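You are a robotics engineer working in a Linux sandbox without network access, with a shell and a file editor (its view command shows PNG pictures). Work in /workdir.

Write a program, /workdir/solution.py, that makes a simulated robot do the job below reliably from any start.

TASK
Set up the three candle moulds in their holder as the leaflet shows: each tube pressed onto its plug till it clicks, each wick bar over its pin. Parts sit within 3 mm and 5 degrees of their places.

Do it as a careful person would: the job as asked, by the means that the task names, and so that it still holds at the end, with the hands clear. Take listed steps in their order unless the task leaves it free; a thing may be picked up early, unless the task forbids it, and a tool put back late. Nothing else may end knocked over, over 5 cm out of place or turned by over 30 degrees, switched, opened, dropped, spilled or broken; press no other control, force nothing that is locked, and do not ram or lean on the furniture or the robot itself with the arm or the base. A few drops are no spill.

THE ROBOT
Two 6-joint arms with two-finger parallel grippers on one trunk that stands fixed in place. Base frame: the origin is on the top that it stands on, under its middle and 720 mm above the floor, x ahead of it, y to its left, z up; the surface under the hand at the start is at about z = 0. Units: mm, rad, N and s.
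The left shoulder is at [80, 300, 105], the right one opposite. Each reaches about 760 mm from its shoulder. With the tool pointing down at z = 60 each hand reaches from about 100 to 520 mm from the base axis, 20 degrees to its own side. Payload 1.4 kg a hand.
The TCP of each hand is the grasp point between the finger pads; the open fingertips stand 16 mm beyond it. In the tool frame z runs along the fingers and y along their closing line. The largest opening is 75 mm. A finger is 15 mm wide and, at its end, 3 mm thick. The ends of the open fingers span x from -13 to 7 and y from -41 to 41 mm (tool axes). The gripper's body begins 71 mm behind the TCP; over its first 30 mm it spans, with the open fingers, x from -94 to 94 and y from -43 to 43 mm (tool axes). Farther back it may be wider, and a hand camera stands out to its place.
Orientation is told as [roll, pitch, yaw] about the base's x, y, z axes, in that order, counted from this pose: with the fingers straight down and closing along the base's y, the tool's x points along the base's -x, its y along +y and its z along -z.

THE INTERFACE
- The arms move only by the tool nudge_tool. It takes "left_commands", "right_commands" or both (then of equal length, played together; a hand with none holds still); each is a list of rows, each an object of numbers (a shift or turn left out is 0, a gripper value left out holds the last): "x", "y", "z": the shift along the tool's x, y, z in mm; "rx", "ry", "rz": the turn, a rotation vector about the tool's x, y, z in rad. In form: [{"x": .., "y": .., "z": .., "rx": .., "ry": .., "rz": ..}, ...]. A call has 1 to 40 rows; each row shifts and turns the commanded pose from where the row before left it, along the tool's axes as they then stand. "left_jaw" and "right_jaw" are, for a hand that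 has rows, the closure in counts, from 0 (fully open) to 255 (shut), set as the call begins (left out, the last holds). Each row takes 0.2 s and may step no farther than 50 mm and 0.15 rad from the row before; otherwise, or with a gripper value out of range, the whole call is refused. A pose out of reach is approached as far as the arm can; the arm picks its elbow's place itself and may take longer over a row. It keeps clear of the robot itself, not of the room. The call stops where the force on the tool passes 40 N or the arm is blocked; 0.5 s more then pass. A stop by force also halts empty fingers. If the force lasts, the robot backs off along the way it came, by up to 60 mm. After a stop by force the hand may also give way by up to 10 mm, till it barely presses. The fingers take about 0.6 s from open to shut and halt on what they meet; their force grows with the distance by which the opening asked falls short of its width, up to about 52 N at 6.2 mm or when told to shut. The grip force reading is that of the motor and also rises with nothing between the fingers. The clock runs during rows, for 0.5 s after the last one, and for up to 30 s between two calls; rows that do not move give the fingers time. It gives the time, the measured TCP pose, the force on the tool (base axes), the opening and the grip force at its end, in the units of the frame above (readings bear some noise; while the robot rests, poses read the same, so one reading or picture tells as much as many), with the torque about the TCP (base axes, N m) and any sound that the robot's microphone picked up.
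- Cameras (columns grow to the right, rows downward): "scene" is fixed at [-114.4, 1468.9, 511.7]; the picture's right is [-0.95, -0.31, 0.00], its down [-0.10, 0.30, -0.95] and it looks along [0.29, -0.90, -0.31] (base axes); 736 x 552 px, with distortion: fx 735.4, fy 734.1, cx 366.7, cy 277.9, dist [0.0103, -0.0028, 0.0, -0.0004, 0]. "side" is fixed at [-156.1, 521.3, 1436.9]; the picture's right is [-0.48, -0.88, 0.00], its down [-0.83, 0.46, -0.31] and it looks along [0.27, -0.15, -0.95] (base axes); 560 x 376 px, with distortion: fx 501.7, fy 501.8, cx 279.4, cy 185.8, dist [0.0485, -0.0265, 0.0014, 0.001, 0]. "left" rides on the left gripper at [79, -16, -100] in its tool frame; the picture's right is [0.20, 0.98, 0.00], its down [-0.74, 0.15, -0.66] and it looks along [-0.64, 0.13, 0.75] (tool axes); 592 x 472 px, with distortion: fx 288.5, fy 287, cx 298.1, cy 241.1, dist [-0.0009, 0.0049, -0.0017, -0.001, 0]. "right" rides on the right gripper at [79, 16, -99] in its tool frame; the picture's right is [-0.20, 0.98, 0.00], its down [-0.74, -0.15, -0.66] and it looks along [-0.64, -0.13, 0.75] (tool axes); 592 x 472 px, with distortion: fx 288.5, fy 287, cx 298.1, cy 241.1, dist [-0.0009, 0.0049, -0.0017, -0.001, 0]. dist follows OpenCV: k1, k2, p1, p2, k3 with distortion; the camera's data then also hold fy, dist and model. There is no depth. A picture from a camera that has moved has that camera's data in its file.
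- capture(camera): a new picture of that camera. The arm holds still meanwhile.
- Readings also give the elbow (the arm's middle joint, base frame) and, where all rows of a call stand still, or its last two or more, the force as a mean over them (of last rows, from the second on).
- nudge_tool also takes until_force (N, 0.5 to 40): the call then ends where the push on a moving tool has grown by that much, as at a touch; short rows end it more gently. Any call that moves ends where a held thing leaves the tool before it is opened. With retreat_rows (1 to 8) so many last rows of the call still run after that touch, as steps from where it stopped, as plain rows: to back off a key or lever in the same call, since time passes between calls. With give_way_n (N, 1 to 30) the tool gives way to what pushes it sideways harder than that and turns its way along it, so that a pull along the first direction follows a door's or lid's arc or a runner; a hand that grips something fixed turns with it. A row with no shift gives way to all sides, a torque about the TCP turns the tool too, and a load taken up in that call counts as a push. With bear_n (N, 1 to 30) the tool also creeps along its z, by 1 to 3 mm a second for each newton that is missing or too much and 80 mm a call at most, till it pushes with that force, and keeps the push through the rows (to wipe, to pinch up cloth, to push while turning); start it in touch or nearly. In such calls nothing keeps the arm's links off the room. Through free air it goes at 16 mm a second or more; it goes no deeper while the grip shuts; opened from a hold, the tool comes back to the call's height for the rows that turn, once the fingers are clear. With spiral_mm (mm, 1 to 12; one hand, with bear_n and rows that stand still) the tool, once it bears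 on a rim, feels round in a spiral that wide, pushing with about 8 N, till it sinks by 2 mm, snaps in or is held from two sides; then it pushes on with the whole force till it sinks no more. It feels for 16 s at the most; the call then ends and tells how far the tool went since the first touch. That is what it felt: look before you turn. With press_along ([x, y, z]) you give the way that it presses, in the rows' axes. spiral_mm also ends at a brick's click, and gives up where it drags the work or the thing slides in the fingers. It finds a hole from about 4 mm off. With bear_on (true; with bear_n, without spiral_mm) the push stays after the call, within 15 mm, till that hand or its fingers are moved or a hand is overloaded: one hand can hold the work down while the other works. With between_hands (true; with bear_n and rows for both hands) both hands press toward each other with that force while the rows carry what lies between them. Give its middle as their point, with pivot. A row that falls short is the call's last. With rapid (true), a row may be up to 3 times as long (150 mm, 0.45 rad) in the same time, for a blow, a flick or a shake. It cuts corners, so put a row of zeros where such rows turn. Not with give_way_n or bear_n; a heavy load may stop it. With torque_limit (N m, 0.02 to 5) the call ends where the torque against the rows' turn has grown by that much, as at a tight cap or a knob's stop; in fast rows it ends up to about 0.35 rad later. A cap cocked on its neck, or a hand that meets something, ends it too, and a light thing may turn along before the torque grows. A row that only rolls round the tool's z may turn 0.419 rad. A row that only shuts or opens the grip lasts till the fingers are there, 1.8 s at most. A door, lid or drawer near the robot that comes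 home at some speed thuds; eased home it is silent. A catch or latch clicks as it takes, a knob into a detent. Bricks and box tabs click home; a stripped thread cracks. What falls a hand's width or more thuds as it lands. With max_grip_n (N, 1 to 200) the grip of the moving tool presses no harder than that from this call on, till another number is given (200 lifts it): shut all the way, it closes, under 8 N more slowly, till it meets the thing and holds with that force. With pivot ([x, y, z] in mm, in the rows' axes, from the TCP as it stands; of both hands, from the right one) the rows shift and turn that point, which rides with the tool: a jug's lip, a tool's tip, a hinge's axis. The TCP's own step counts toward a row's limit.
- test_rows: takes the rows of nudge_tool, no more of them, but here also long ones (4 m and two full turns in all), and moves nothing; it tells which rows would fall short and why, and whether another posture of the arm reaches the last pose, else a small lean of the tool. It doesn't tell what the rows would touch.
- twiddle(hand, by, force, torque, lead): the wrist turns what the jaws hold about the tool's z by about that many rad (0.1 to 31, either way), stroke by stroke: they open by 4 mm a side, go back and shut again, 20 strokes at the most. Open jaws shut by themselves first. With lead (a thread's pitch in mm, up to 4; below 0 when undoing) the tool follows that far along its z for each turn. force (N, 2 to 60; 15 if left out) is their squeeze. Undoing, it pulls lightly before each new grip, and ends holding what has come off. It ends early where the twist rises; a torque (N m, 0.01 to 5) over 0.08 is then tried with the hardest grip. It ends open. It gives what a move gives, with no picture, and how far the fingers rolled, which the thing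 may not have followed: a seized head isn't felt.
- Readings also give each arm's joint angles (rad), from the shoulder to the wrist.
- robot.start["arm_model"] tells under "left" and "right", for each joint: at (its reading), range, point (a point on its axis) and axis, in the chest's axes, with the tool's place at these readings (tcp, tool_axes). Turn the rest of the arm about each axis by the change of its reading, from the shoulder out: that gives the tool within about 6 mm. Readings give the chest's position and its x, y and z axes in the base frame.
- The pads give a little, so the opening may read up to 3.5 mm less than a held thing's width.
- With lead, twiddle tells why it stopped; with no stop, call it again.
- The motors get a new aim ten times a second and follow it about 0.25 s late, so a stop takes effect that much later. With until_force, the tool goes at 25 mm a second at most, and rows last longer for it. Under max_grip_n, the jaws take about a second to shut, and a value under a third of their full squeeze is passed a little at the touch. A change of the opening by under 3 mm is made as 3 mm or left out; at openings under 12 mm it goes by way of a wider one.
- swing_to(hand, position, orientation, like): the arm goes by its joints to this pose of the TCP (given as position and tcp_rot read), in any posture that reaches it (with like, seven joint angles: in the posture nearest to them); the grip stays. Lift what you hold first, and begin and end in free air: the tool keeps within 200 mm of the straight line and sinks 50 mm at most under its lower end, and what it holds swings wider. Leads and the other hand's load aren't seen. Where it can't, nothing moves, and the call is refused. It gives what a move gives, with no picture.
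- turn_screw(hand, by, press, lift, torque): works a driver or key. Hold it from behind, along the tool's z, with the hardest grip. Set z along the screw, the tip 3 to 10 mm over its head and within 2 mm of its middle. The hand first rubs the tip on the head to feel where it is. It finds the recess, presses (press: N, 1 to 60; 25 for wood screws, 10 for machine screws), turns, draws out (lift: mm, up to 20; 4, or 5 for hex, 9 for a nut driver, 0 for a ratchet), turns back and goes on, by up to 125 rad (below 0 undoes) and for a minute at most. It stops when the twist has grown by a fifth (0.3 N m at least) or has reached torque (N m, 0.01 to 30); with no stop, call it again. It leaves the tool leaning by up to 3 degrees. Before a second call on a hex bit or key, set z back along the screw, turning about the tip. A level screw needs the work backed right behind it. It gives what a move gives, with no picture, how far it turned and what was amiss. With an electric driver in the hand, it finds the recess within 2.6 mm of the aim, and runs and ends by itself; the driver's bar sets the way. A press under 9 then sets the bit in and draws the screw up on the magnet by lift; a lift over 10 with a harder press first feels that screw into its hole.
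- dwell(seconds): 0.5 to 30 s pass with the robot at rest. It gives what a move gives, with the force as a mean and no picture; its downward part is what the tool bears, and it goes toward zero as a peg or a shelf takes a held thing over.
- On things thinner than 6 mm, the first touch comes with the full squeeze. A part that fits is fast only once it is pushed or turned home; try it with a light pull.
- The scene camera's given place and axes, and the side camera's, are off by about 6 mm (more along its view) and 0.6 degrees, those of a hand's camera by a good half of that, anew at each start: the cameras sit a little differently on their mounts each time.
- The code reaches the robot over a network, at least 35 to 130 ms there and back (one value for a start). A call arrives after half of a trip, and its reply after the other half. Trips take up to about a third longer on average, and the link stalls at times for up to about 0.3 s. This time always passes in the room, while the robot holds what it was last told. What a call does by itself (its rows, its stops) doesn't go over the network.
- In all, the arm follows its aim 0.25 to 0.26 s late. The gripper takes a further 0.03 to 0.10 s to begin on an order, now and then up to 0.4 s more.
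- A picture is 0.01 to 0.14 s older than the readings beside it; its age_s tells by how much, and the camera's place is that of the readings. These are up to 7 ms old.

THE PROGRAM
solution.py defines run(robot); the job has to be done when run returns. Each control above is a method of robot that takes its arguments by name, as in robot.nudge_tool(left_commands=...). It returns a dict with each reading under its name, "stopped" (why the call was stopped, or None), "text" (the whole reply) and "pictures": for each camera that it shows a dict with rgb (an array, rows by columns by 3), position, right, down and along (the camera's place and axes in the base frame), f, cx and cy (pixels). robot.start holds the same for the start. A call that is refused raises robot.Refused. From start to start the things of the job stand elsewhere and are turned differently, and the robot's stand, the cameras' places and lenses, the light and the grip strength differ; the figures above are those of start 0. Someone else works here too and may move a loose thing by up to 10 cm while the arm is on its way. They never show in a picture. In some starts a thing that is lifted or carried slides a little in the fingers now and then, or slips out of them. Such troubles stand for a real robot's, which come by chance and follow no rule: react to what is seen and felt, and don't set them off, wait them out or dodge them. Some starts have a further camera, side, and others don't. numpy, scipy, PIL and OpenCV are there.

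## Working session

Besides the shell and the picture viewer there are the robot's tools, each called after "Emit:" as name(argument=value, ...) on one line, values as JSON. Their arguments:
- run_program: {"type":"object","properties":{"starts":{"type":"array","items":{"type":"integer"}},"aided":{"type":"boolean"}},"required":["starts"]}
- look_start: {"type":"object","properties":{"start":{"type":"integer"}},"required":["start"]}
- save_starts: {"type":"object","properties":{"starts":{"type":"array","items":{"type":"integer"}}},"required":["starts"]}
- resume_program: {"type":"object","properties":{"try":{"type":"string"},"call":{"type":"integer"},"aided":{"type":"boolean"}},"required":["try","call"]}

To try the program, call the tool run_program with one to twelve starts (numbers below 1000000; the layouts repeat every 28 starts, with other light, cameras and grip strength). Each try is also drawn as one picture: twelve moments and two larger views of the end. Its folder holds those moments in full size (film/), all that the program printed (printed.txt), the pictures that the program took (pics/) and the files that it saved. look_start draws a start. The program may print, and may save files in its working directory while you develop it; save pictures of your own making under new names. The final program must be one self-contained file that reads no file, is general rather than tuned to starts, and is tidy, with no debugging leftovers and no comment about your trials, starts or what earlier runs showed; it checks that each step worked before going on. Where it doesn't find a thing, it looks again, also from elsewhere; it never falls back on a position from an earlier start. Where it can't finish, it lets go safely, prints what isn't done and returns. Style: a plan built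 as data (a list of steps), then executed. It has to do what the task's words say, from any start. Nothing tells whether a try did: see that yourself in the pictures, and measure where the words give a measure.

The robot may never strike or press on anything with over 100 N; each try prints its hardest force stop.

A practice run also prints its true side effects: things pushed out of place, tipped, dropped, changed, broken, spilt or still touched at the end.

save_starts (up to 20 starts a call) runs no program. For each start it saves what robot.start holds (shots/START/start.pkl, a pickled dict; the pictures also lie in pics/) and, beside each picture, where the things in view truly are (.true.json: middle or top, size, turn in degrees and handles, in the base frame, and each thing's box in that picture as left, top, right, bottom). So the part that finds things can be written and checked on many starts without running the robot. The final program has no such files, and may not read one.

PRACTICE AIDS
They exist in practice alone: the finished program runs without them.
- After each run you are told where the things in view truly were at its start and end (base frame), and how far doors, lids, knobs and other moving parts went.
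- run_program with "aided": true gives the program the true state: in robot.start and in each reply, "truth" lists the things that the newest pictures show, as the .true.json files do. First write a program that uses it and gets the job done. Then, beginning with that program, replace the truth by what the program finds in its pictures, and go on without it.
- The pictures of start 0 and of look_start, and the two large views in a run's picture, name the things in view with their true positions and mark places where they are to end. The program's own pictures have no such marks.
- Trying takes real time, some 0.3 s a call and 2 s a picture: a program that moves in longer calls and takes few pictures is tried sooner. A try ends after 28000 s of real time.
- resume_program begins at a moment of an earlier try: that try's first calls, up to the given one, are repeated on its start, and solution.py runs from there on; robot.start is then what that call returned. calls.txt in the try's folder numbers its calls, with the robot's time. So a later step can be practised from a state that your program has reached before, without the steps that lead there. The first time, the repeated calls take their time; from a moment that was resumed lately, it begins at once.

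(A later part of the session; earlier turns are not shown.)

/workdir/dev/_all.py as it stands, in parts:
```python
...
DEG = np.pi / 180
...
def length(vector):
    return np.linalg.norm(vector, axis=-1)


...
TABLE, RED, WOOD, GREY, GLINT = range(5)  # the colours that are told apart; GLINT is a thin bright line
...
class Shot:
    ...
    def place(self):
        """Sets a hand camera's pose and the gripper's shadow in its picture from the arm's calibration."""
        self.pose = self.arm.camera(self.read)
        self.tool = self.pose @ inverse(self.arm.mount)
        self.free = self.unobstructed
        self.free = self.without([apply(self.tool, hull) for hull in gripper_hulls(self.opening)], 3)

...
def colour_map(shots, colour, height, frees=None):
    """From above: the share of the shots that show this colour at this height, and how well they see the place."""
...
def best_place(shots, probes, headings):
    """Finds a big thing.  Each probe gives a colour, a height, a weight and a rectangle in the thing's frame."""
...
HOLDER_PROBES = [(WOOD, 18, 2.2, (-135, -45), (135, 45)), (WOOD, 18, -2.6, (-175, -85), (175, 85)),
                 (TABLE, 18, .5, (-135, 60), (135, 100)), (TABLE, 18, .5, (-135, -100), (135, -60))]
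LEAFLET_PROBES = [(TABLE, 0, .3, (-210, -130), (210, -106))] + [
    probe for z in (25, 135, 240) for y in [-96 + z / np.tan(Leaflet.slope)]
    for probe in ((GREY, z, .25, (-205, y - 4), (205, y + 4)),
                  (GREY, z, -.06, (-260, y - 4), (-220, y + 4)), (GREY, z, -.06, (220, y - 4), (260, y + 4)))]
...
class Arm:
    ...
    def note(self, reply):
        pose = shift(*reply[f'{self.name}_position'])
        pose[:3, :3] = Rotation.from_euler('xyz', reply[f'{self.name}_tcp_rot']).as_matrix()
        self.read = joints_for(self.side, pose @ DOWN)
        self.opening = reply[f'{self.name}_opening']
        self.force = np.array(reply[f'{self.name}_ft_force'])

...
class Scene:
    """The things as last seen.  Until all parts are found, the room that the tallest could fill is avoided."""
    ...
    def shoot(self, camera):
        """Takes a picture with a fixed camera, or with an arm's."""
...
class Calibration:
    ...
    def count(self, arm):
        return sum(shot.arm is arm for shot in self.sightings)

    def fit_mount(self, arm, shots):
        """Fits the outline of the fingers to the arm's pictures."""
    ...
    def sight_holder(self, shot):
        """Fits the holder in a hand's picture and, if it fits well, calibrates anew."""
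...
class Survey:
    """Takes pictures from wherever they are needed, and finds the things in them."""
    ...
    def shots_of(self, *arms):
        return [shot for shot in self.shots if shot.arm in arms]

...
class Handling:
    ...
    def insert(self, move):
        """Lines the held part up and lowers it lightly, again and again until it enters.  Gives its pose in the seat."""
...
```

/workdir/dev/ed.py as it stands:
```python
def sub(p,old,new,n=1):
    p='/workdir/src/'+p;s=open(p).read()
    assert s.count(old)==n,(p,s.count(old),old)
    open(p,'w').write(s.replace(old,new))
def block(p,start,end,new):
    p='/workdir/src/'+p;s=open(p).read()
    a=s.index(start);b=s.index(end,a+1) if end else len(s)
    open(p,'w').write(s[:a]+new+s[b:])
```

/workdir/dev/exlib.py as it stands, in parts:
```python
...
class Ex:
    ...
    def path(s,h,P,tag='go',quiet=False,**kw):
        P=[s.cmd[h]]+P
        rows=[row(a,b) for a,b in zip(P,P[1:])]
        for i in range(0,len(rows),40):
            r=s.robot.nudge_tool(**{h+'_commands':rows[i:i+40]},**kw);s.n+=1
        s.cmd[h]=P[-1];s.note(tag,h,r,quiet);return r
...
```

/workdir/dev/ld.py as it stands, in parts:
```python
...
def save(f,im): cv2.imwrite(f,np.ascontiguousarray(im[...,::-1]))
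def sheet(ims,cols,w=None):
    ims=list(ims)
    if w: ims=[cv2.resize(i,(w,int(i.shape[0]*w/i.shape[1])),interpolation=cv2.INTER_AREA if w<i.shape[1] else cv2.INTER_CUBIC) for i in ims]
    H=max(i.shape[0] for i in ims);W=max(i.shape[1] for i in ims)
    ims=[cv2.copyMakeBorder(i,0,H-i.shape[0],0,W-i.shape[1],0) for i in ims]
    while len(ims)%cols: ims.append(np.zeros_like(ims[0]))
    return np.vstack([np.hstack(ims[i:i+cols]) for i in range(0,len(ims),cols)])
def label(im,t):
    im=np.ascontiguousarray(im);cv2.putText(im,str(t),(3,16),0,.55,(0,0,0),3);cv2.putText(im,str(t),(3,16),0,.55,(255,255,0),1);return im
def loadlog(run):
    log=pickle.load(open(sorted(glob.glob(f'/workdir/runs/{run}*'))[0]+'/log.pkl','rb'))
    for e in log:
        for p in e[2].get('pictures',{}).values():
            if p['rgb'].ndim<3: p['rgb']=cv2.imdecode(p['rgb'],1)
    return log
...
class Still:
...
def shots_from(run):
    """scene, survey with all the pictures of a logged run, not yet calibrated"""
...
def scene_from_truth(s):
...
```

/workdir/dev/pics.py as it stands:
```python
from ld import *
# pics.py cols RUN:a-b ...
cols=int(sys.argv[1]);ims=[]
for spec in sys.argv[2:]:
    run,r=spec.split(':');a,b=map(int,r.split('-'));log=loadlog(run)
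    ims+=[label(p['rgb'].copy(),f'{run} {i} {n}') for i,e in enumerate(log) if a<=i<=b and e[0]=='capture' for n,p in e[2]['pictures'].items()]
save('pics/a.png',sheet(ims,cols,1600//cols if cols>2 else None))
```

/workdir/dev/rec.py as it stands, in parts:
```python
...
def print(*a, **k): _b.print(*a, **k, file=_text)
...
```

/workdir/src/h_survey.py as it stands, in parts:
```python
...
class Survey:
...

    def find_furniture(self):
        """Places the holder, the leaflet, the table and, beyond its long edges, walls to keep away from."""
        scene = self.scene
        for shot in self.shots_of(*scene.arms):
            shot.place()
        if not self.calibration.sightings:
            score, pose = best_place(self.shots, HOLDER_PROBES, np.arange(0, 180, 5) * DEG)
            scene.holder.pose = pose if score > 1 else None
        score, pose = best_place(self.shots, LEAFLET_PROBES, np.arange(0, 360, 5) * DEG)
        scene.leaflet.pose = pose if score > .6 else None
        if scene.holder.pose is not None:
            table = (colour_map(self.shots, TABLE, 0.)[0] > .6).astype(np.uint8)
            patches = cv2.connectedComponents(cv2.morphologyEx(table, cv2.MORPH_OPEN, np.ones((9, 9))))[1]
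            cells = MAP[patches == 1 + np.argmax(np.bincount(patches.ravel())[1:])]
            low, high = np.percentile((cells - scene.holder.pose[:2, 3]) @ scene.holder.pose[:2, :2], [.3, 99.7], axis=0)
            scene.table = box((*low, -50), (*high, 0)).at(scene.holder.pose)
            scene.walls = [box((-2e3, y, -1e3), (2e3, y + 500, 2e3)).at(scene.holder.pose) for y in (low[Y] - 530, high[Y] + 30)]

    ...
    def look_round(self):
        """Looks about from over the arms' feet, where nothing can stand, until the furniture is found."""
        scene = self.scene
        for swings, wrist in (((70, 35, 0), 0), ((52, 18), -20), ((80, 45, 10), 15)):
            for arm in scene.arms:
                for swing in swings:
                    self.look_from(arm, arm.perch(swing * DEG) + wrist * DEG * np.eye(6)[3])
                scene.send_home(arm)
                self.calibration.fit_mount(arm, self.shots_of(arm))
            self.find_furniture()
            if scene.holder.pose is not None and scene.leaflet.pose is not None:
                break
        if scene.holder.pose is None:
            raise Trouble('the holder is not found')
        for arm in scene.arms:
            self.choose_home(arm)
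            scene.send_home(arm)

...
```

Emit:
run_program(starts=[63,64,65,66,67,68,69,70,71,72,73,82])

```text
start 63: the program ran to its end; ended at 900 s after 414 calls; force stops 0; side effects: none; picture: runs/029_start63/film.png
truly, at the start (base frame, mm): slim mould plug middle [503.0, 221.0, 84.0], turned 140.0 degrees; short wick bar middle [68.0, 92.0, 9.0], turned -124.0 degrees; middle mould plug middle [251.0, 362.0, 69.0], turned -16.0 degrees; middle wick bar middle [389.0, 88.0, 9.0], turned -97.0 degrees; stout mould plug middle [537.0, 295.0, 54.0], turned 136.0 degrees; long wick bar middle [421.0, 160.0, 9.0], turned 165.0 degrees; slim mould tube middle [125.0, 203.0, 18.0], turned 63.0 degrees; middle mould tube middle [75.0, -98.0, 23.0], turned -3.0 degrees; stout mould tube middle [226.0, 5.0, 28.0], turned -62.0 degrees; leaflet middle [587.0, 41.0, 133.0], turned -136.0 degrees
truly, at the end (base frame, mm): slim mould plug middle [324.0, 212.0, 98.0], turned 66.0 degrees; short wick bar middle [325.0, 213.0, 160.0], turned -135.0 degrees; middle mould plug middle [265.0, 152.0, 83.0], turned -1.0 degrees; middle wick bar middle [265.0, 151.0, 130.0], turned -135.0 degrees; stout mould plug middle [203.0, 88.0, 68.0], turned 26.0 degrees; long wick bar middle [203.0, 88.0, 100.0], turned -135.0 degrees; slim mould tube middle [324.0, 212.0, 92.0], turned 150.0 degrees; middle mould tube middle [265.0, 152.0, 77.0], turned -31.0 degrees; stout mould tube middle [203.0, 88.0, 62.0], turned -46.0 degrees
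The three moulds are set up.
cpu 142

start 64: the program ran to its end; ended at 184 s after 82 calls; force stops 0; side effects: none; picture: runs/029_start64/film.png
truly, at the start (base frame, mm): slim mould plug middle [757.0, -38.0, 84.0], turned -39.0 degrees; short wick bar middle [364.0, -180.0, 9.0], turned -110.0 degrees; middle mould plug middle [487.0, 145.0, 69.0], turned 54.0 degrees; middle wick bar middle [166.0, 40.0, 9.0], turned 25.0 degrees; stout mould plug middle [633.0, 120.0, 54.0], turned 53.0 degrees; long wick bar middle [31.0, -152.0, 9.0], turned -98.0 degrees; slim mould tube middle [114.0, -79.0, 18.0], turned -90.0 degrees; middle mould tube middle [-72.0, -116.0, 23.0], turned 107.0 degrees; stout mould tube middle [227.0, -142.0, 27.0], turned 12.0 degrees; leaflet middle [620.0, -277.0, 133.0], turned 170.0 degrees
truly, at the end (base frame, mm): slim mould plug middle [757.0, -38.0, 84.0], turned -39.0 degrees; short wick bar middle [364.0, -180.0, 9.0], turned -110.0 degrees; middle mould plug middle [487.0, 145.0, 69.0], turned 54.0 degrees; middle wick bar middle [166.0, 40.0, 9.0], turned 25.0 degrees; stout mould plug middle [633.0, 120.0, 54.0], turned 53.0 degrees; long wick bar middle [31.0, -152.0, 9.0], turned -98.0 degrees; slim mould tube middle [114.0, -79.0, 18.0], turned -90.0 degrees; middle mould tube middle [-72.0, -116.0, 23.0], turned 107.0 degrees; stout mould tube middle [227.0, -142.0, 27.0], turned 12.0 degrees
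54 the left hand does not see the holder well enough
82 the left hand does not see the holder well enough
Not done: calibrate the left arm; calibrate the right arm; find the pa
cpu 25

start 65: the program ran to its end; ended at 1236 s after 563 calls; force stops 0; side effects: none; picture: runs/029_start65/film.png
truly, at the start (base frame, mm): slim mould plug middle [510.0, 301.0, 84.0], turned -17.0 degrees; short wick bar middle [555.0, 111.0, 9.0], turned 164.0 degrees; middle mould plug middle [770.0, 410.0, 69.0], turned -9.0 degrees; middle wick bar middle [391.0, 54.0, 9.0], turned 40.0 degrees; stout mould plug middle [368.0, 299.0, 54.0], turned 151.0 degrees; long wick bar middle [265.0, 166.0, 9.0], turned -78.0 degrees; slim mould tube middle [155.0, 110.0, 18.0], turned -89.0 degrees; middle mould tube middle [465.0, 59.0, 23.0], turned -132.0 degrees; stout mould tube middle [143.0, -165.0, 27.0], turned -41.0 degrees; leaflet middle [671.0, -48.0, 133.0], turned -138.0 degrees
truly, at the end (base frame, mm): slim mould plug middle [430.0, 177.0, 98.0], turned -64.0 degrees; short wick bar middle [430.0, 178.0, 160.0], turned 45.0 degrees; middle mould plug middle [370.0, 117.0, 83.0], turned -83.0 degrees; middle wick bar middle [370.0, 116.0, 130.0], turned -135.0 degrees; stout mould plug middle [307.0, 53.0, 68.0], turned 34.0 degrees; long wick bar middle [307.0, 52.0, 100.0], turned -135.0 degrees; slim mould tube middle [430.0, 177.0, 92.0], turned -6.0 degrees; middle mould tube middle [370.0, 117.0, 77.0], turned -38.0 degrees; stout mould tube middle [307.0, 53.0, 62.0], turned 119.0 degrees
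222 the stout tube has slipped out of the fingers
327 the middle tube has slipped out of the fingers
454 the long bar is not seen where it should be
The three moulds are set up.
cpu 181

start 66: the program ran to its end; ended at 774 s after 377 calls; force stops 0; side effects: none; picture: runs/029_start66/film.png
truly, at the start (base frame, mm): slim mould plug middle [239.0, 341.0, 84.0], turned -170.0 degrees; short wick bar middle [291.0, 2.0, 9.0], turned -61.0 degrees; middle mould plug middle [285.0, 574.0, 69.0], turned 113.0 degrees; middle wick bar middle [465.0, 241.0, 9.0], turned -33.0 degrees; stout mould plug middle [292.0, 459.0, 54.0], turned -174.0 degrees; long wick bar middle [152.0, 415.0, 9.0], turned 120.0 degrees; slim mould tube middle [460.0, 39.0, 18.0], turned -138.0 degrees; middle mould tube middle [196.0, 159.0, 23.0], turned -165.0 degrees; stout mould tube middle [199.0, -190.0, 27.0], turned 129.0 degrees
truly, at the end (base frame, mm): slim mould plug middle [329.0, 279.0, 98.0], turned 108.0 degrees; short wick bar middle [328.0, 280.0, 160.0], turned 90.0 degrees; middle mould plug middle [330.0, 195.0, 83.0], turned 38.0 degrees; middle wick bar middle [331.0, 195.0, 130.0], turned -90.0 degrees; stout mould plug middle [331.0, 104.0, 68.0], turned 52.0 degrees; long wick bar middle [332.0, 104.0, 100.0], turned -90.0 degrees; slim mould tube middle [329.0, 279.0, 92.0], turned 174.0 degrees; middle mould tube middle [330.0, 195.0, 77.0], turned 120.0 degrees; stout mould tube middle [331.0, 104.0, 62.0], turned 59.0 degrees
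The three moulds are set up.
cpu 105

start 67: the program ran to its end; ended at 887 s after 412 calls; force stops 0; side effects: none; picture: runs/029_start67/film.png
truly, at the start (base frame, mm): slim mould plug middle [558.0, 224.0, 84.0], turned -38.0 degrees; short wick bar middle [102.0, -109.0, 9.0], turned 75.0 degrees; middle mould plug middle [581.0, 484.0, 69.0], turned -102.0 degrees; middle wick bar middle [292.0, 164.0, 9.0], turned -67.0 degrees; stout mould plug middle [678.0, 335.0, 54.0], turned 130.0 degrees; long wick bar middle [445.0, 386.0, 9.0], turned 167.0 degrees; slim mould tube middle [268.0, -164.0, 18.0], turned 139.0 degrees; middle mould tube middle [86.0, 113.0, 23.0], turned -142.0 degrees; stout mould tube middle [384.0, -35.0, 27.0], turned 135.0 degrees; leaflet middle [745.0, 26.0, 133.0], turned -138.0 degrees
truly, at the end (base frame, mm): slim mould plug middle [430.0, 177.0, 98.0], turned -99.0 degrees; short wick bar middle [430.0, 177.0, 160.0], turned -134.0 degrees; middle mould plug middle [371.0, 117.0, 83.0], turned 160.0 degrees; middle wick bar middle [371.0, 117.0, 130.0], turned -135.0 degrees; stout mould plug middle [308.0, 54.0, 68.0], turned 24.0 degrees; long wick bar middle [309.0, 54.0, 100.0], turned 45.0 degrees; slim mould tube middle [430.0, 177.0, 92.0], turned -105.0 degrees; middle mould tube middle [371.0, 117.0, 77.0], turned 165.0 degrees; stout mould tube middle [308.0, 54.0, 62.0], turned -49.0 degrees
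303 the long bar is not seen where it should be
The three moulds are set up.
cpu 141

start 68: the program ran to its end; ended at 961 s after 457 calls; force stops 0; side effects: none; picture: runs/029_start68/film.png
truly, at the start (base frame, mm): slim mould plug middle [694.0, 491.0, 84.0], turned 4.0 degrees; short wick bar middle [516.0, 128.0, 9.0], turned -160.0 degrees; middle mould plug middle [485.0, 480.0, 69.0], turned 4.0 degrees; middle wick bar middle [447.0, 317.0, 9.0], turned 163.0 degrees; stout mould plug middle [572.0, 238.0, 54.0], turned -89.0 degrees; long wick bar middle [442.0, 27.0, 9.0], turned 126.0 degrees; slim mould tube middle [382.0, -229.0, 18.0], turned 141.0 degrees; middle mould tube middle [276.0, -27.0, 23.0], turned 153.0 degrees; stout mould tube middle [128.0, 85.0, 27.0], turned -135.0 degrees; leaflet middle [621.0, -15.0, 133.0], turned -137.0 degrees
truly, at the end (base frame, mm): slim mould plug middle [432.0, 176.0, 98.0], turned -84.0 degrees; short wick bar middle [432.0, 177.0, 160.0], turned -135.0 degrees; middle mould plug middle [372.0, 116.0, 83.0], turned -85.0 degrees; middle wick bar middle [372.0, 116.0, 130.0], turned -135.0 degrees; stout mould plug middle [308.0, 52.0, 68.0], turned 153.0 degrees; long wick bar middle [309.0, 52.0, 100.0], turned 45.0 degrees; slim mould tube middle [432.0, 176.0, 92.0], turned -75.0 degrees; middle mould tube middle [372.0, 116.0, 77.0], turned -45.0 degrees; stout mould tube middle [308.0, 52.0, 62.0], turned 135.0 degrees
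111 the stout plug does not sit as it should
The three moulds are set up.
cpu 133

start 69: the program ran to its end; ended at 1093 s after 519 calls; force stops 0; side effects: none; picture: runs/029_start69/film.png
truly, at the start (base frame, mm): slim mould plug middle [394.0, 313.0, 84.0], turned -40.0 degrees; short wick bar middle [133.0, -118.0, 9.0], turned 171.0 degrees; middle mould plug middle [529.0, 458.0, 69.0], turned -59.0 degrees; middle wick bar middle [566.0, 345.0, 9.0], turned -173.0 degrees; stout mould plug middle [393.0, 435.0, 54.0], turned -72.0 degrees; long wick bar middle [620.0, 279.0, 9.0], turned -134.0 degrees; slim mould tube middle [276.0, -152.0, 18.0], turned -147.0 degrees; middle mould tube middle [403.0, 29.0, 23.0], turned 29.0 degrees; stout mould tube middle [328.0, 256.0, 27.0], turned 75.0 degrees; leaflet middle [633.0, -25.0, 133.0], turned -145.0 degrees
truly, at the end (base frame, mm): slim mould plug middle [431.0, 177.0, 98.0], turned -93.0 degrees; short wick bar middle [432.0, 177.0, 160.0], turned -135.0 degrees; middle mould plug middle [370.0, 117.0, 83.0], turned -169.0 degrees; middle wick bar middle [370.0, 117.0, 130.0], turned 45.0 degrees; stout mould plug middle [307.0, 54.0, 68.0], turned -25.0 degrees; long wick bar middle [306.0, 54.0, 100.0], turned 45.0 degrees; slim mould tube middle [431.0, 177.0, 92.0], turned -45.0 degrees; middle mould tube middle [370.0, 117.0, 77.0], turned 61.0 degrees; stout mould tube middle [307.0, 54.0, 62.0], turned 136.0 degrees
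295 the slim plug is not seen where it should be
325 the slim tube is not seen in the hand
The three moulds are set up.
cpu 146

start 70: the program ran to its end; ended at 817 s after 399 calls; force stops 0; side effects: none; picture: runs/029_start70/film.png
truly, at the start (base frame, mm): slim mould plug middle [139.0, -77.0, 84.0], turned 128.0 degrees; short wick bar middle [119.0, -142.0, 9.0], turned -174.0 degrees; middle mould plug middle [240.0, 82.0, 69.0], turned -127.0 degrees; middle wick bar middle [314.0, -29.0, 9.0], turned -51.0 degrees; stout mould plug middle [417.0, -181.0, 54.0], turned 104.0 degrees; long wick bar middle [387.0, -269.0, 9.0], turned -25.0 degrees; slim mould tube middle [229.0, -583.0, 18.0], turned -77.0 degrees; middle mould tube middle [357.0, -604.0, 23.0], turned 85.0 degrees; stout mould tube middle [155.0, -447.0, 27.0], turned -120.0 degrees; leaflet middle [591.0, -28.0, 133.0], turned -89.0 degrees
truly, at the end (base frame, mm): slim mould plug middle [279.0, -171.0, 98.0], turned 108.0 degrees; short wick bar middle [279.0, -171.0, 160.0], turned -90.0 degrees; middle mould plug middle [279.0, -256.0, 83.0], turned -109.0 degrees; middle wick bar middle [278.0, -256.0, 130.0], turned -90.0 degrees; stout mould plug middle [279.0, -345.0, 68.0], turned -161.0 degrees; long wick bar middle [280.0, -344.0, 100.0], turned 90.0 degrees; slim mould tube middle [279.0, -171.0, 92.0], turned 76.0 degrees; middle mould tube middle [279.0, -256.0, 77.0], turned -60.0 degrees; stout mould tube middle [279.0, -345.0, 62.0], turned 60.0 degrees; flower block middle [225.0, 835.0, 9.0], turned -90.0 degrees
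93 the middle plug is not seen where it should be
The three moulds are set up.
cpu 127

start 71: the program ran to its end; ended at 874 s after 407 calls; force stops 0; side effects: none; picture: runs/029_start71/film.png
truly, at the start (base frame, mm): slim mould plug middle [258.0, 153.0, 84.0], turned -86.0 degrees; short wick bar middle [380.0, -108.0, 9.0], turned 140.0 degrees; middle mould plug middle [707.0, 483.0, 69.0], turned -69.0 degrees; middle wick bar middle [268.0, 343.0, 9.0], turned -10.0 degrees; stout mould plug middle [570.0, 276.0, 54.0], turned 58.0 degrees; long wick bar middle [392.0, -20.0, 9.0], turned -92.0 degrees; slim mould tube middle [136.0, 16.0, 18.0], turned -123.0 degrees; middle mould tube middle [64.0, -113.0, 23.0], turned -23.0 degrees; stout mould tube middle [267.0, -180.0, 27.0], turned 114.0 degrees; leaflet middle [746.0, 50.0, 133.0], turned -128.0 degrees
truly, at the end (base frame, mm): slim mould plug middle [431.0, 176.0, 98.0], turned -167.0 degrees; short wick bar middle [431.0, 176.0, 160.0], turned -135.0 degrees; middle mould plug middle [370.0, 117.0, 83.0], turned -162.0 degrees; middle wick bar middle [371.0, 117.0, 130.0], turned -135.0 degrees; stout mould plug middle [307.0, 53.0, 68.0], turned -57.0 degrees; long wick bar middle [306.0, 53.0, 100.0], turned -135.0 degrees; slim mould tube middle [431.0, 176.0, 92.0], turned -165.0 degrees; middle mould tube middle [370.0, 117.0, 77.0], turned -75.0 degrees; stout mould tube middle [307.0, 53.0, 62.0], turned 30.0 degrees
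The three moulds are set up.
cpu 133

start 72: the program ran to its end; ended at 755 s after 341 calls; force stops 0; side effects: none; picture: runs/029_start72/film.png
truly, at the start (base frame, mm): slim mould plug middle [452.0, 561.0, 84.0], turned 15.0 degrees; short wick bar middle [376.0, 55.0, 9.0], turned -65.0 degrees; middle mould plug middle [542.0, 305.0, 69.0], turned 44.0 degrees; middle wick bar middle [646.0, 315.0, 9.0], turned 70.0 degrees; stout mould plug middle [600.0, 419.0, 54.0], turned 74.0 degrees; long wick bar middle [338.0, 475.0, 9.0], turned 105.0 degrees; slim mould tube middle [141.0, 161.0, 18.0], turned 70.0 degrees; middle mould tube middle [173.0, -78.0, 23.0], turned -82.0 degrees; stout mould tube middle [316.0, 275.0, 27.0], turned -68.0 degrees; leaflet middle [639.0, 49.0, 133.0], turned -131.0 degrees
truly, at the end (base frame, mm): slim mould plug middle [432.0, 248.0, 98.0], turned 65.0 degrees; short wick bar middle [433.0, 249.0, 160.0], turned -135.0 degrees; middle mould plug middle [370.0, 187.0, 83.0], turned 77.0 degrees; middle wick bar middle [370.0, 187.0, 130.0], turned 44.0 degrees; stout mould plug middle [308.0, 124.0, 68.0], turned -3.0 degrees; long wick bar middle [308.0, 123.0, 100.0], turned 45.0 degrees; slim mould tube middle [432.0, 248.0, 92.0], turned 179.0 degrees; middle mould tube middle [370.0, 187.0, 77.0], turned 15.0 degrees; stout mould tube middle [308.0, 124.0, 62.0], turned -150.0 degrees; leaflet middle [-164.0, -756.0, 133.0], turned -135.0 degrees
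The three moulds are set up.
cpu 112

start 73: the program ran to its end; ended at 779 s after 374 calls; force stops 0; side effects: none; picture: runs/029_start73/film.png
truly, at the start (base frame, mm): slim mould plug middle [391.0, -230.0, 84.0], turned 75.0 degrees; short wick bar middle [204.0, -136.0, 9.0], turned -105.0 degrees; middle mould plug middle [160.0, -6.0, 69.0], turned 134.0 degrees; middle wick bar middle [127.0, -175.0, 9.0], turned -83.0 degrees; stout mould plug middle [294.0, 101.0, 54.0], turned 9.0 degrees; long wick bar middle [432.0, -353.0, 9.0], turned 18.0 degrees; slim mould tube middle [314.0, -662.0, 18.0], turned -81.0 degrees; middle mould tube middle [312.0, -430.0, 23.0], turned -93.0 degrees; stout mould tube middle [193.0, -438.0, 27.0], turned -178.0 degrees; leaflet middle [555.0, -40.0, 133.0], turned -85.0 degrees
truly, at the end (base frame, mm): slim mould plug middle [279.0, -170.0, 98.0], turned 57.0 degrees; short wick bar middle [279.0, -170.0, 160.0], turned -90.0 degrees; middle mould plug middle [279.0, -255.0, 83.0], turned 63.0 degrees; middle wick bar middle [278.0, -255.0, 130.0], turned -90.0 degrees; stout mould plug middle [280.0, -344.0, 68.0], turned -87.0 degrees; long wick bar middle [280.0, -344.0, 100.0], turned -90.0 degrees; slim mould tube middle [279.0, -170.0, 92.0], turned -119.0 degrees; middle mould tube middle [279.0, -255.0, 77.0], turned 150.0 degrees; stout mould tube middle [280.0, -344.0, 62.0], turned 135.0 degrees
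The three moulds are set up.
cpu 130

start 82: the program ran to its end; ended at 922 s after 438 calls; force stops 0; side effects: none; picture: runs/029_start82/film.png
truly, at the start (base frame, mm): slim mould plug middle [461.0, 103.0, 84.0], turned 131.0 degrees; short wick bar middle [487.0, -8.0, 9.0], turned -29.0 degrees; middle mould plug middle [686.0, 6.0, 69.0], turned 138.0 degrees; middle wick bar middle [458.0, -119.0, 9.0], turned 169.0 degrees; stout mould plug middle [255.0, -160.0, 54.0], turned 148.0 degrees; long wick bar middle [149.0, -163.0, 9.0], turned 122.0 degrees; slim mould tube middle [94.0, 120.0, 18.0], turned -10.0 degrees; middle mould tube middle [-110.0, 84.0, 23.0], turned -120.0 degrees; stout mould tube middle [136.0, 45.0, 27.0], turned 180.0 degrees; leaflet middle [589.0, -309.0, 133.0], turned -177.0 degrees
truly, at the end (base frame, mm): slim mould plug middle [380.0, -31.0, 98.0], turned 43.0 degrees; short wick bar middle [380.0, -31.0, 160.0], turned 0.0 degrees; middle mould plug middle [294.0, -31.0, 83.0], turned 162.0 degrees; middle wick bar middle [294.0, -31.0, 130.0], turned -180.0 degrees; stout mould plug middle [204.0, -30.0, 68.0], turned 153.0 degrees; long wick bar middle [203.0, -30.0, 100.0], turned 0.0 degrees; slim mould tube middle [380.0, -31.0, 92.0], turned -106.0 degrees; middle mould tube middle [294.0, -31.0, 77.0], turned -45.0 degrees; stout mould tube middle [204.0, -30.0, 62.0], turned 121.0 degrees; leaflet middle [589.0, -309.0, 133.0], turned -177.0 degrees
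308 the slim plug is not seen where it should be
The three moulds are set up.
cpu 142
```

```bash
cd /workdir; OMP_NUM_THREADS=1 python3 dev/pics.py 5 029_start64:0-48; cat runs/029_start64/dbg.txt | cut -c1-200
```

```text
54 Trouble in the step "calibrate the left arm": the left hand does not see the holder well enough
82 Trouble in the step "calibrate the left arm": the left hand does not see the holder well enough
Not done: calibrate the left arm; calibrate the right arm; find the parts; keep the stout plug within reach; keep the middle plug within reach; keep the slim plug within reach; keep the stout tube wit
```

View /workdir/pics/a.png

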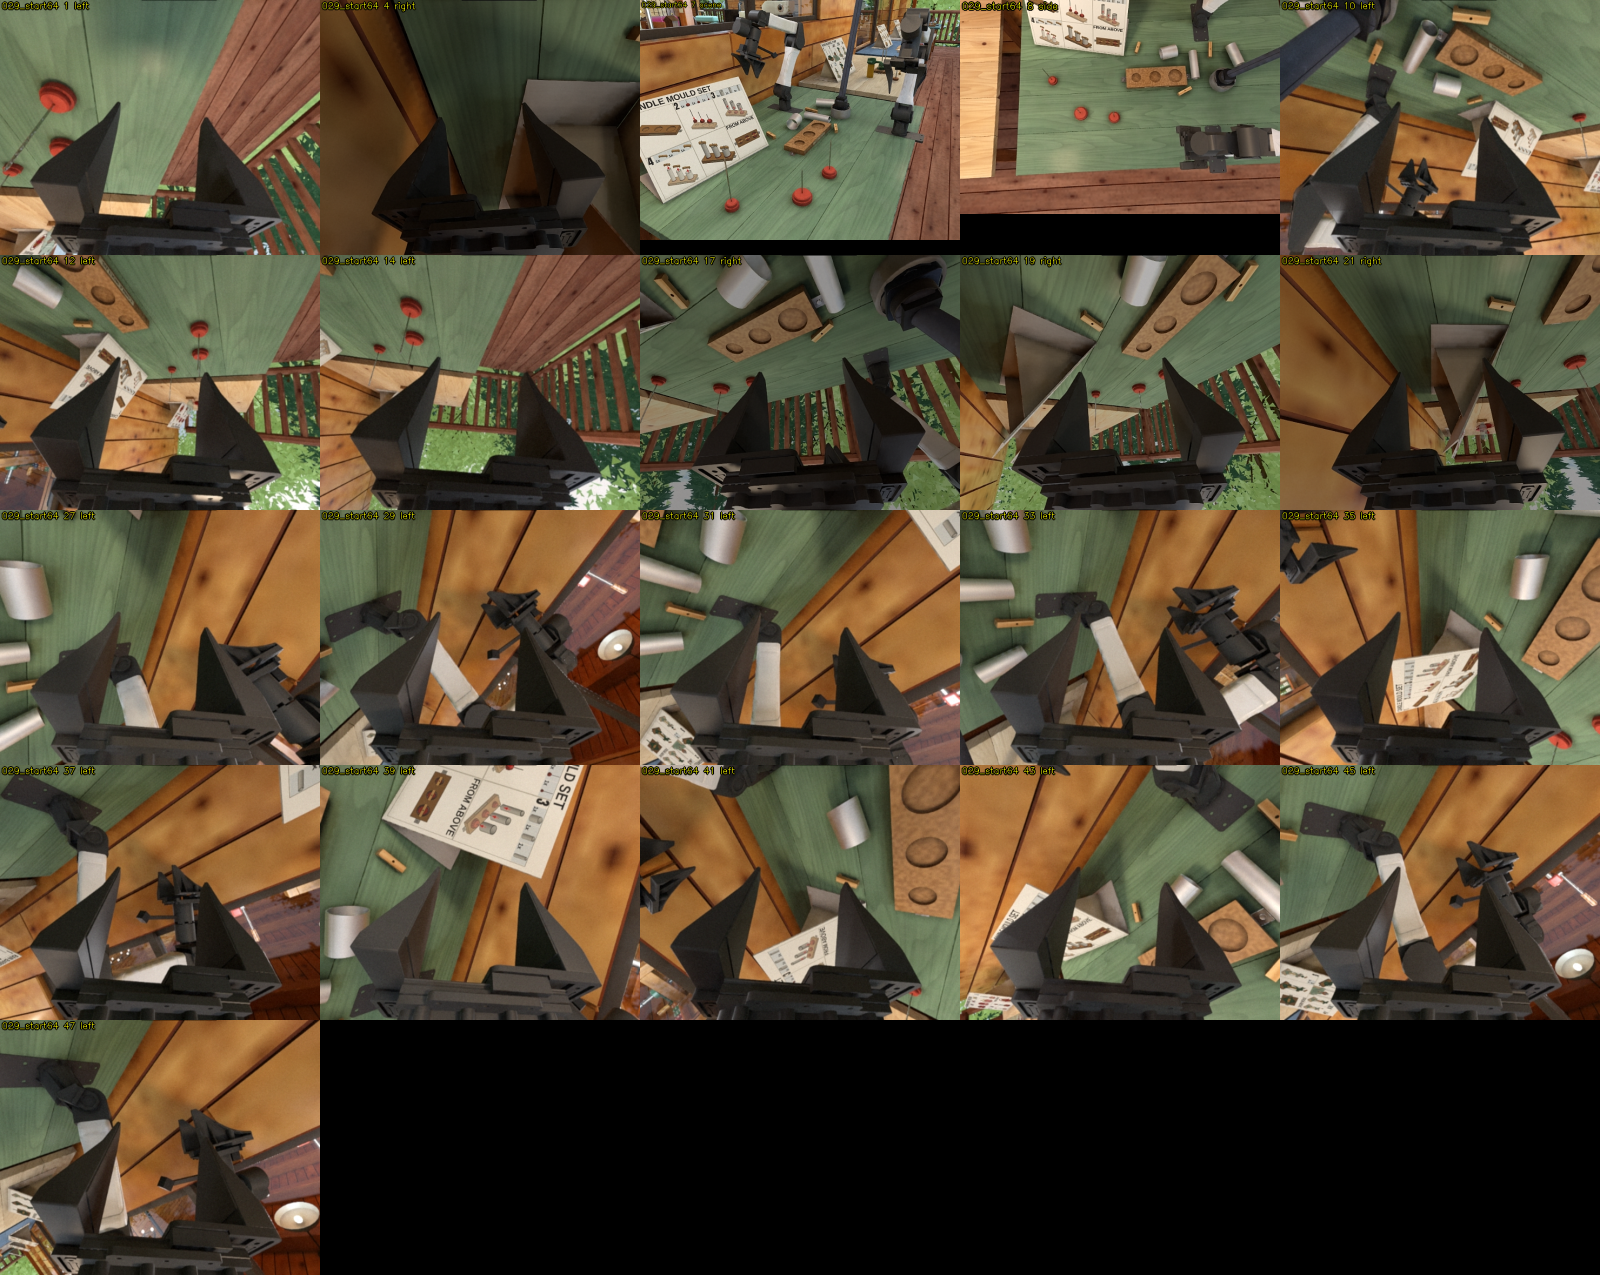

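```bash
cd /workdir; cat > dev/h1.py <<'E'
from ld import *
run=sys.argv[1]
scene,sv=shots_from(run);c=sv.calibration;sv.shots=[s for s in sv.shots if s.call<=22]
for a in scene.arms: c.fit_mount(a,sv.shots_of(a))
for s in sv.shots_of(*scene.arms): s.place()
score,pose=best_place(sv.shots,HOLDER_PROBES,np.arange(0,180,5)*DEG);print(score,pose[:2,3],np.arctan2(pose[1,0],pose[0,0])/DEG)
ims=[np.dstack([colour_map(sv.shots,k,18)[0] for k in (WOOD,TABLE,GREY)])]
ims+=[np.dstack([colour_map([s],k,18)[0] for k in (WOOD,TABLE,GREY)]) for s in sv.shots]
save('pics/a.png',sheet([label((255*i[::-1]).astype(np.uint8),n) for i,n in zip(ims,['all']+[s.call for s in sv.shots])],6,280))
E
OMP_NUM_THREADS=1 python3 dev/h1.py 029_start64
```

```text
1.0631738 [ 232. -300.] 95.0
```

View /workdir/pics/a.png

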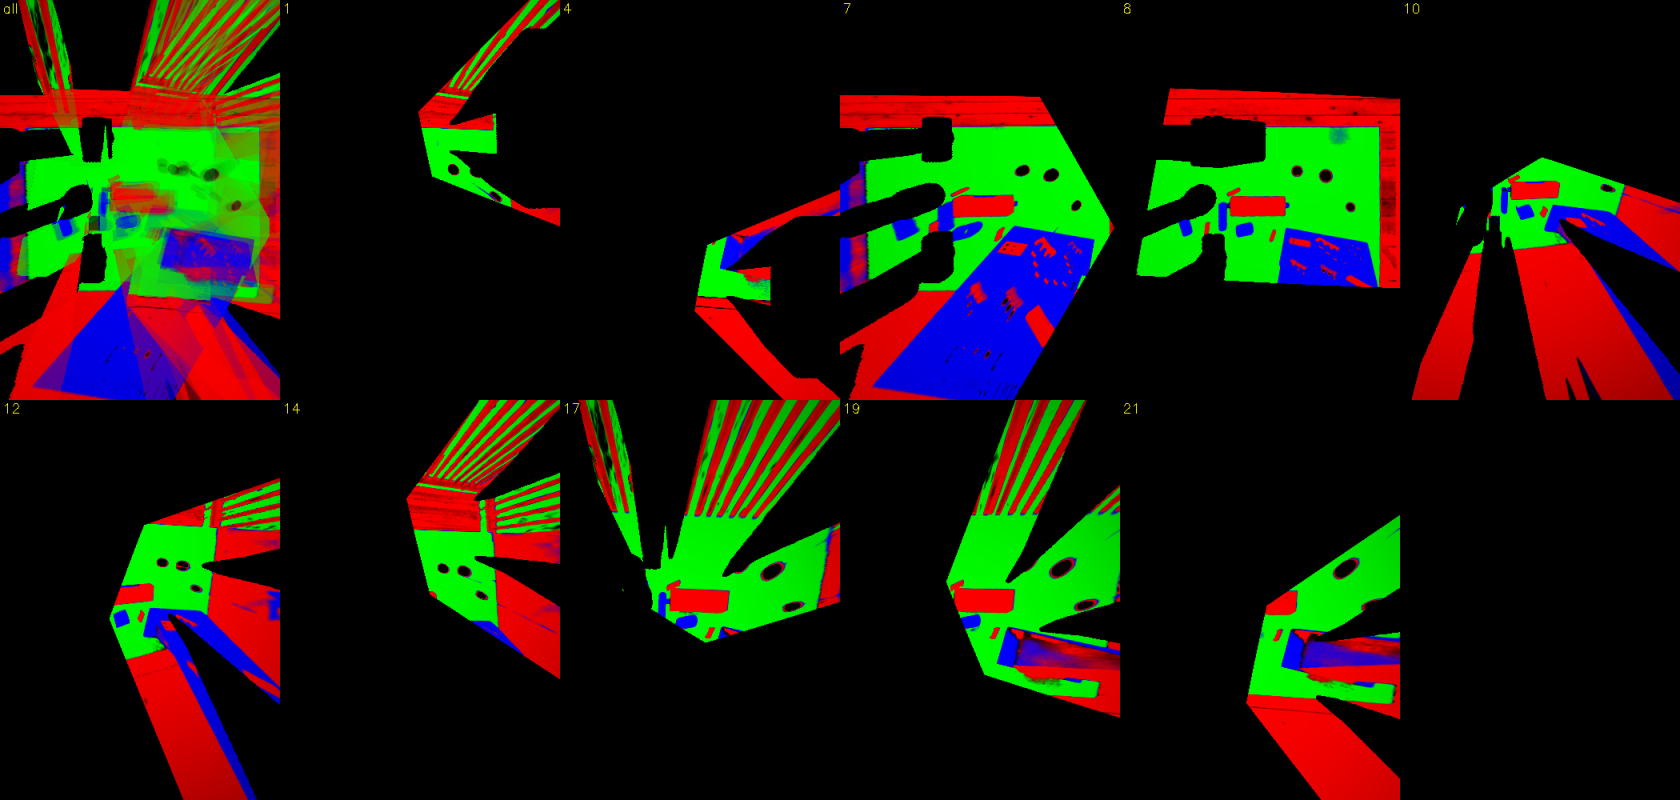

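```bash
cd /workdir; ls runs/*/log.pkl | wc -l; du -sh runs; df -h . | tail -1; cat > dev/h2.py <<'E'
from ld import *
from multiprocessing import Pool
def first_shots(run):
    scene,sv=shots_from_n(run,22);c=sv.calibration
    for a in scene.arms: c.fit_mount(a,sv.shots_of(a))
    for s in sv.shots_of(*scene.arms): s.place()
    return scene,sv
def shots_from_n(run,n):
    log=loadlog(run);robot=Still(log);scene=Scene(robot);sv=Survey(scene);count=0
    for i,(name,k,r) in enumerate(log[1:],1):
        if name=='capture':
            robot.reply=r;arm=[a for a in scene.arms if a.name==k['camera']]
            sv.shots.append(scene.shoot(arm[0] if arm else k['camera']));sv.shots[-1].call=i
            if len(sv.shots_of(scene.arms[1]))==4: break
        elif 'left_position' in r:
            for a in scene.arms: a.note(r)
    return scene,sv
def one(run):
    s=int(run.split('start')[1])%28;s={8:36}.get(s,s);h=scene_from_truth(s).holder.pose
    scene,sv=first_shots(run);out=[]
    for shots in [sv.shots]+[[x] for x in sv.shots]:
        score,pose=best_place(shots,HOLDER_PROBES,np.arange(0,180,5)*DEG)
        ok=length(pose[:2,3]-h[:2,3])<110 and abs(pose[:2,0]@h[:2,0])>.95
        out.append(f"{'' if len(shots)>1 else 'F' if shots[0].arm is None else shots[0].arm.name[0]}{score:.2f}{' ' if ok else '*'}")
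    return run+' '+' '.join(out)
if __name__=='__main__':
    runs=sorted(os.path.basename(os.path.dirname(f)) for f in glob.glob('runs/02[3-9]*/log.pkl'))
    with Pool(2) as p:
        for r in p.imap(one,runs): print(r,flush=True)
E
time OMP_NUM_THREADS=1 python3 dev/h2.py
```

```text
118
9.0G	runs
/dev/vda        252G   12G   71G  14% /
023_start25 1.27  l1.13* r0.97* F1.41  F1.24* l1.43  l1.41  l1.48  r1.47  r1.64  r1.02*
023_start26 1.36  l0.93* r0.84* F1.69  F1.84  l1.77  l1.60  l1.02* r1.51  r1.73  r1.04*
023_start27 1.56  l0.71* r0.93* F1.14* F1.04* l1.40  l1.52  l0.82* r1.03* r1.03* r1.01*
023_start28 1.63  l0.88* r0.97* F1.58  F1.59  l1.29* l1.58  l1.14  r1.60  r1.54  r1.18*
023_start29 1.29  l1.12* r0.90* F1.00* F1.88  l1.61  l1.75  l1.42  r1.76  r1.59  r1.03*
023_start30 1.62  l0.82* r0.88* F1.68  F1.86  l1.68  l1.60  l1.15* r1.83  r1.76  r0.94*
023_start31 1.39  l0.91* r0.86  F1.57  F1.82  l1.67  l1.56  l1.14* r1.68  r1.66  r1.11 
023_start32 1.45  l1.24* r0.86* F1.55  F1.75  l1.13  l1.54  l1.34  r1.65  r1.58  r0.97*
023_start33 1.20  l1.21  r0.88* F1.20* F1.17* l1.10* l1.63  l1.35  r1.42  r1.56  r0.99*
023_start34 1.22  l0.86* r0.87* F1.33  F1.46* l1.66  l1.57  l0.99* r1.17* r1.24* r1.20 
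023_start35 1.45  l0.97* r0.87* F1.62  F1.82  l1.30  l1.49  l1.16* r1.69  r1.50  r0.75*
023_start37 1.56  l1.10* r0.85* F1.30  F1.43  l1.42  l1.79  l1.32  r1.57  r1.49  r0.96*multiprocessing.pool.RemoteTraceback: 
"""
Traceback (most recent call last):
  File "/workdir/dev/h2.py", line 20, in one
    scene,sv=first_shots(run);out=[]
             ~~~~~~~~~~~^^^^^
  File "/workdir/dev/h2.py", line 5, in first_shots
    for a in scene.arms: c.fit_mount(a,sv.shots_of(a))
                         ~~~~~~~~~~~^^^^^^^^^^^^^^^^^^
  File "/workdir/dev/_all.py", line 1302, in fit_mount
    motion, information = least_squares(residual, motion, MOUNT_SPREAD, reach / 2.5)
                          ~~~~~~~~~~~~~^^^^^^^^^^^^^^^^^^^^^^^^^^^^^^^^^^^^^^^^^^^^^
  File "/workdir/dev/_all.py", line 90, in least_squares
    r = residual(x)
  File "/workdir/dev/_all.py", line 1294, in residual
    return np.concatenate([np.sum((shot.project(outline[found, 0]) - pixels) * normal, 1)
           ~~~~~~~~~~~~~~^^^^^^^^^^^^^^^^^^^^^^^^^^^^^^^^^^^^^^^^^^^^^^^^^^^^^^^^^^^^^^^^
ValueError: need at least one array to concatenate
"""

The above exception was the direct cause of the following exception:

Traceback (most recent call last):
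  File "/workdir/dev/h2.py", line 29, in <module>
    for r in p.imap(one,runs): print(r,flush=True)
             ~~~~~~^^^^^^^^^^
ValueError: need at least one array to concatenate

real	1m5.204s
user	2m6.015s
sys	0m0.875s
```

```bash
cd /workdir; cat > /tmp/e.py <<'E'
import sys;sys.path.insert(0,'/workdir/dev')
from ed import *
block('h_survey.py','    def find_furniture(self):','        score, pose = best_place(self.shots, LEAFLET_PROBES','''    def find_holder(self):
        """Tries the places where the shots, singly or together, show a block of wood, until its edges bear one out."""
        holder, groups = self.scene.holder, [[shot] for shot in self.shots] + [self.shots]
        places = [best_place(group, HOLDER_PROBES, np.arange(0, 180, 5) * DEG) for group in groups]
        poses = [pose for score, pose in sorted(places, key=lambda place: -place[0]) if score > 1.1]
        for holder.pose in poses[:6]:
            for shot in self.shots_of(*self.scene.arms):
                self.calibration.sight_holder(shot)
            if self.calibration.sightings:
                return
        holder.pose = poses[0] if poses else None

    def find_furniture(self):
        """Places the holder, the leaflet, the table and, beyond its long edges, walls to keep away from."""
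        scene = self.scene
        if not self.calibration.sightings:
            self.find_holder()
        for shot in self.shots_of(*scene.arms):
            shot.place()
''')
sub('h_survey.py',"if scene.holder.pose is not None and scene.leaflet.pose is not None:","if self.calibration.sightings and scene.leaflet.pose is not None:")
E
python3 /tmp/e.py; cat > dev/h3.py <<'E'
from ld import *
from h2 import *
def head(p): return np.arctan2(p[1,0],p[0,0])/DEG
def one(run):
    s=int(run.split('start')[1])%28;s={8:36}.get(s,s);true=scene_from_truth(s);h=true.holder.pose;l=true.leaflet.pose
    try: scene,sv=first_shots(run)
    except ValueError: return run+' skip'
    old=best_place(sv.shots,LEAFLET_PROBES,np.arange(0,360,5)*DEG)
    T=time.time();sv.find_furniture();p=scene.holder.pose;new=best_place(sv.shots,LEAFLET_PROBES,np.arange(0,360,5)*DEG)
    return f"{run} n {[sv.calibration.count(a) for a in scene.arms]} holder {np.round(p[:2,3]-h[:2,3])} {(head(p)-head(h)+180)%360-180:.0f} leaflet old {old[0]:.2f} {length(old[1][:2,3]-l[:2,3]):.0f} {(head(old[1])-head(l)+180)%360-180:.0f} new {new[0]:.2f} {length(new[1][:2,3]-l[:2,3]):.0f} {(head(new[1])-head(l)+180)%360-180:.0f} ({time.time()-T:.0f}s)"
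if __name__=='__main__':
    runs=sys.argv[1:] or sorted(os.path.basename(os.path.dirname(f)) for f in glob.glob('runs/02[5-9]*/log.pkl'))
    with Pool(2) as p:
        for r in p.imap(one,runs): print(r,flush=True)
E
time OMP_NUM_THREADS=1 python3 dev/h3.py
```

```text
025_start0 skip
026_start26 n [2, 1] holder [9. 4.] 0 leaflet old 0.85 15 2 new 0.96 7 2 (17s)
026_start31 n [2, 2] holder [-5. -8.] 2 leaflet old 0.85 13 -0 new 0.94 0 -0 (18s)
026_start35 n [0, 2] holder [ 3. -3.] -3 leaflet old 0.91 6 1 new 0.94 9 1 (17s)
026_start38 n [3, 2] holder [-4. -3.] 0 leaflet old 0.91 132 5 new 0.96 132 5 (20s)
026_start39 n [3, 2] holder [12.  3.] -0 leaflet old 0.92 26 3 new 0.97 8 3 (20s)
026_start40 n [3, 2] holder [5. 6.] -2 leaflet old 0.92 8 2 new 0.94 4 2 (20s)
026_start41 n [3, 2] holder [9. 8.] 0 leaflet old 0.84 11 5 new 0.94 13 0 (19s)
026_start42 n [2, 0] holder [-2. -6.] -0 leaflet old 0.77 19 9 new 0.93 1 4 (19s)
026_start43 n [3, 2] holder [17.  4.] 0 leaflet old 0.90 12 3 new 0.98 10 3 (17s)
026_start44 n [3, 1] holder [-1. -3.] -0 leaflet old 0.84 23 1 new 0.98 15 1 (17s)
026_start45 n [2, 2] holder [  0. -17.] -0 leaflet old 0.99 3 0 new 1.00 15 0 (17s)
026_start46 n [2, 2] holder [ 0. -1.] -0 leaflet old 0.94 17 5 new 0.93 21 5 (17s)
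027_start47 n [1, 2] holder [-69. -68.] -0 leaflet old 0.85 3 3 new 0.94 8 3 (16s)
027_start48 n [2, 1] holder [ 3. 14.] 0 leaflet old 0.91 10 1 new 0.96 10 1 (16s)
027_start49 n [2, 2] holder [6. 0.] -2 leaflet old 0.78 17 -1 new 0.96 8 -1 (15s)
027_start50 n [3, 2] holder [17. 12.] 0 leaflet old 0.84 17 -2 new 0.99 10 -2 (16s)
027_start51 n [3, 2] holder [12.  0.] 1 leaflet old 0.95 25 1 new 0.99 19 1 (16s)
027_start52 n [1, 1] holder [ 4. -1.] 179 leaflet old 0.87 7 0 new 0.97 10 0 (16s)
027_start53 n [0, 2] holder [13.  8.] 1 leaflet old 0.92 76 -5 new 0.92 78 -5 (15s)
027_start54 n [2, 1] holder [8. 4.] 0 leaflet old 0.91 13 2 new 1.01 10 2 (15s)
028_start55 n [1, 0] holder [12. 10.] 1 leaflet old 0.85 7 -0 new 0.92 13 -0 (14s)
028_start56 n [1, 2] holder [-1.  3.] -0 leaflet old 0.99 15 0 new 1.00 15 0 (16s)
028_start57 n [2, 2] holder [-6. -1.] 0 leaflet old 0.90 16 4 new 1.01 11 -1 (16s)
028_start58 n [2, 2] holder [ 4. -5.] -0 leaflet old 0.77 31 -15 new 0.88 27 -15 (15s)
028_start59 n [2, 2] holder [-4. -8.] 2 leaflet old 0.90 11 -0 new 0.99 9 -0 (16s)
028_start60 n [3, 2] holder [-3.  8.] 0 leaflet old 0.94 11 1 new 0.99 8 1 (18s)
028_start61 n [3, 2] holder [3. 0.] -1 leaflet old 0.82 4 1 new 0.98 0 1 (18s)
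028_start62 n [2, 2] holder [ 1. -1.] 0 leaflet old 0.81 2 1 new 0.97 14 -4 (15s)
029_start63 n [0, 2] holder [ 3. -2.] -2 leaflet old 0.91 6 1 new 0.93 5 1 (16s)
029_start64 n [1, 2] holder [8. 3.] -0 leaflet old 0.72 20 -4 new 0.83 12 1 (16s)
029_start65 n [3, 2] holder [8. 2.] 0 leaflet old 0.88 16 3 new 0.98 12 3 (17s)
029_start66 n [3, 0] holder [-7. -2.] -0 leaflet old 0.92 133 0 new 0.92 133 0 (16s)
029_start67 n [3, 2] holder [13.  3.] -0 leaflet old 0.90 30 3 new 0.91 20 3 (16s)
029_start68 n [3, 2] holder [5. 6.] -2 leaflet old 0.92 7 -3 new 0.94 5 2 (16s)
029_start69 n [3, 2] holder [9. 8.] 0 leaflet old 0.89 25 0 new 0.95 18 0 (17s)
029_start70 n [1, 2] holder [ 1. -6.] -0 leaflet old 0.80 14 9 new 0.98 17 4 (16s)
029_start71 n [3, 2] holder [17.  4.] 0 leaflet old 0.91 17 -2 new 0.99 10 -2 (17s)
029_start72 n [3, 2] holder [ 2. -2.] 0 leaflet old 0.80 36 6 new 0.96 6 1 (17s)
029_start73 n [0, 1] holder [ -0. -15.] -1 leaflet old 0.99 5 0 new 0.99 5 0 (16s)
029_start82 n [2, 1] holder [9. 4.] 0 leaflet old 0.90 11 2 new 0.98 10 2 (15s)
real	7m47.404s
user	15m17.765s
sys	0m2.598s
```

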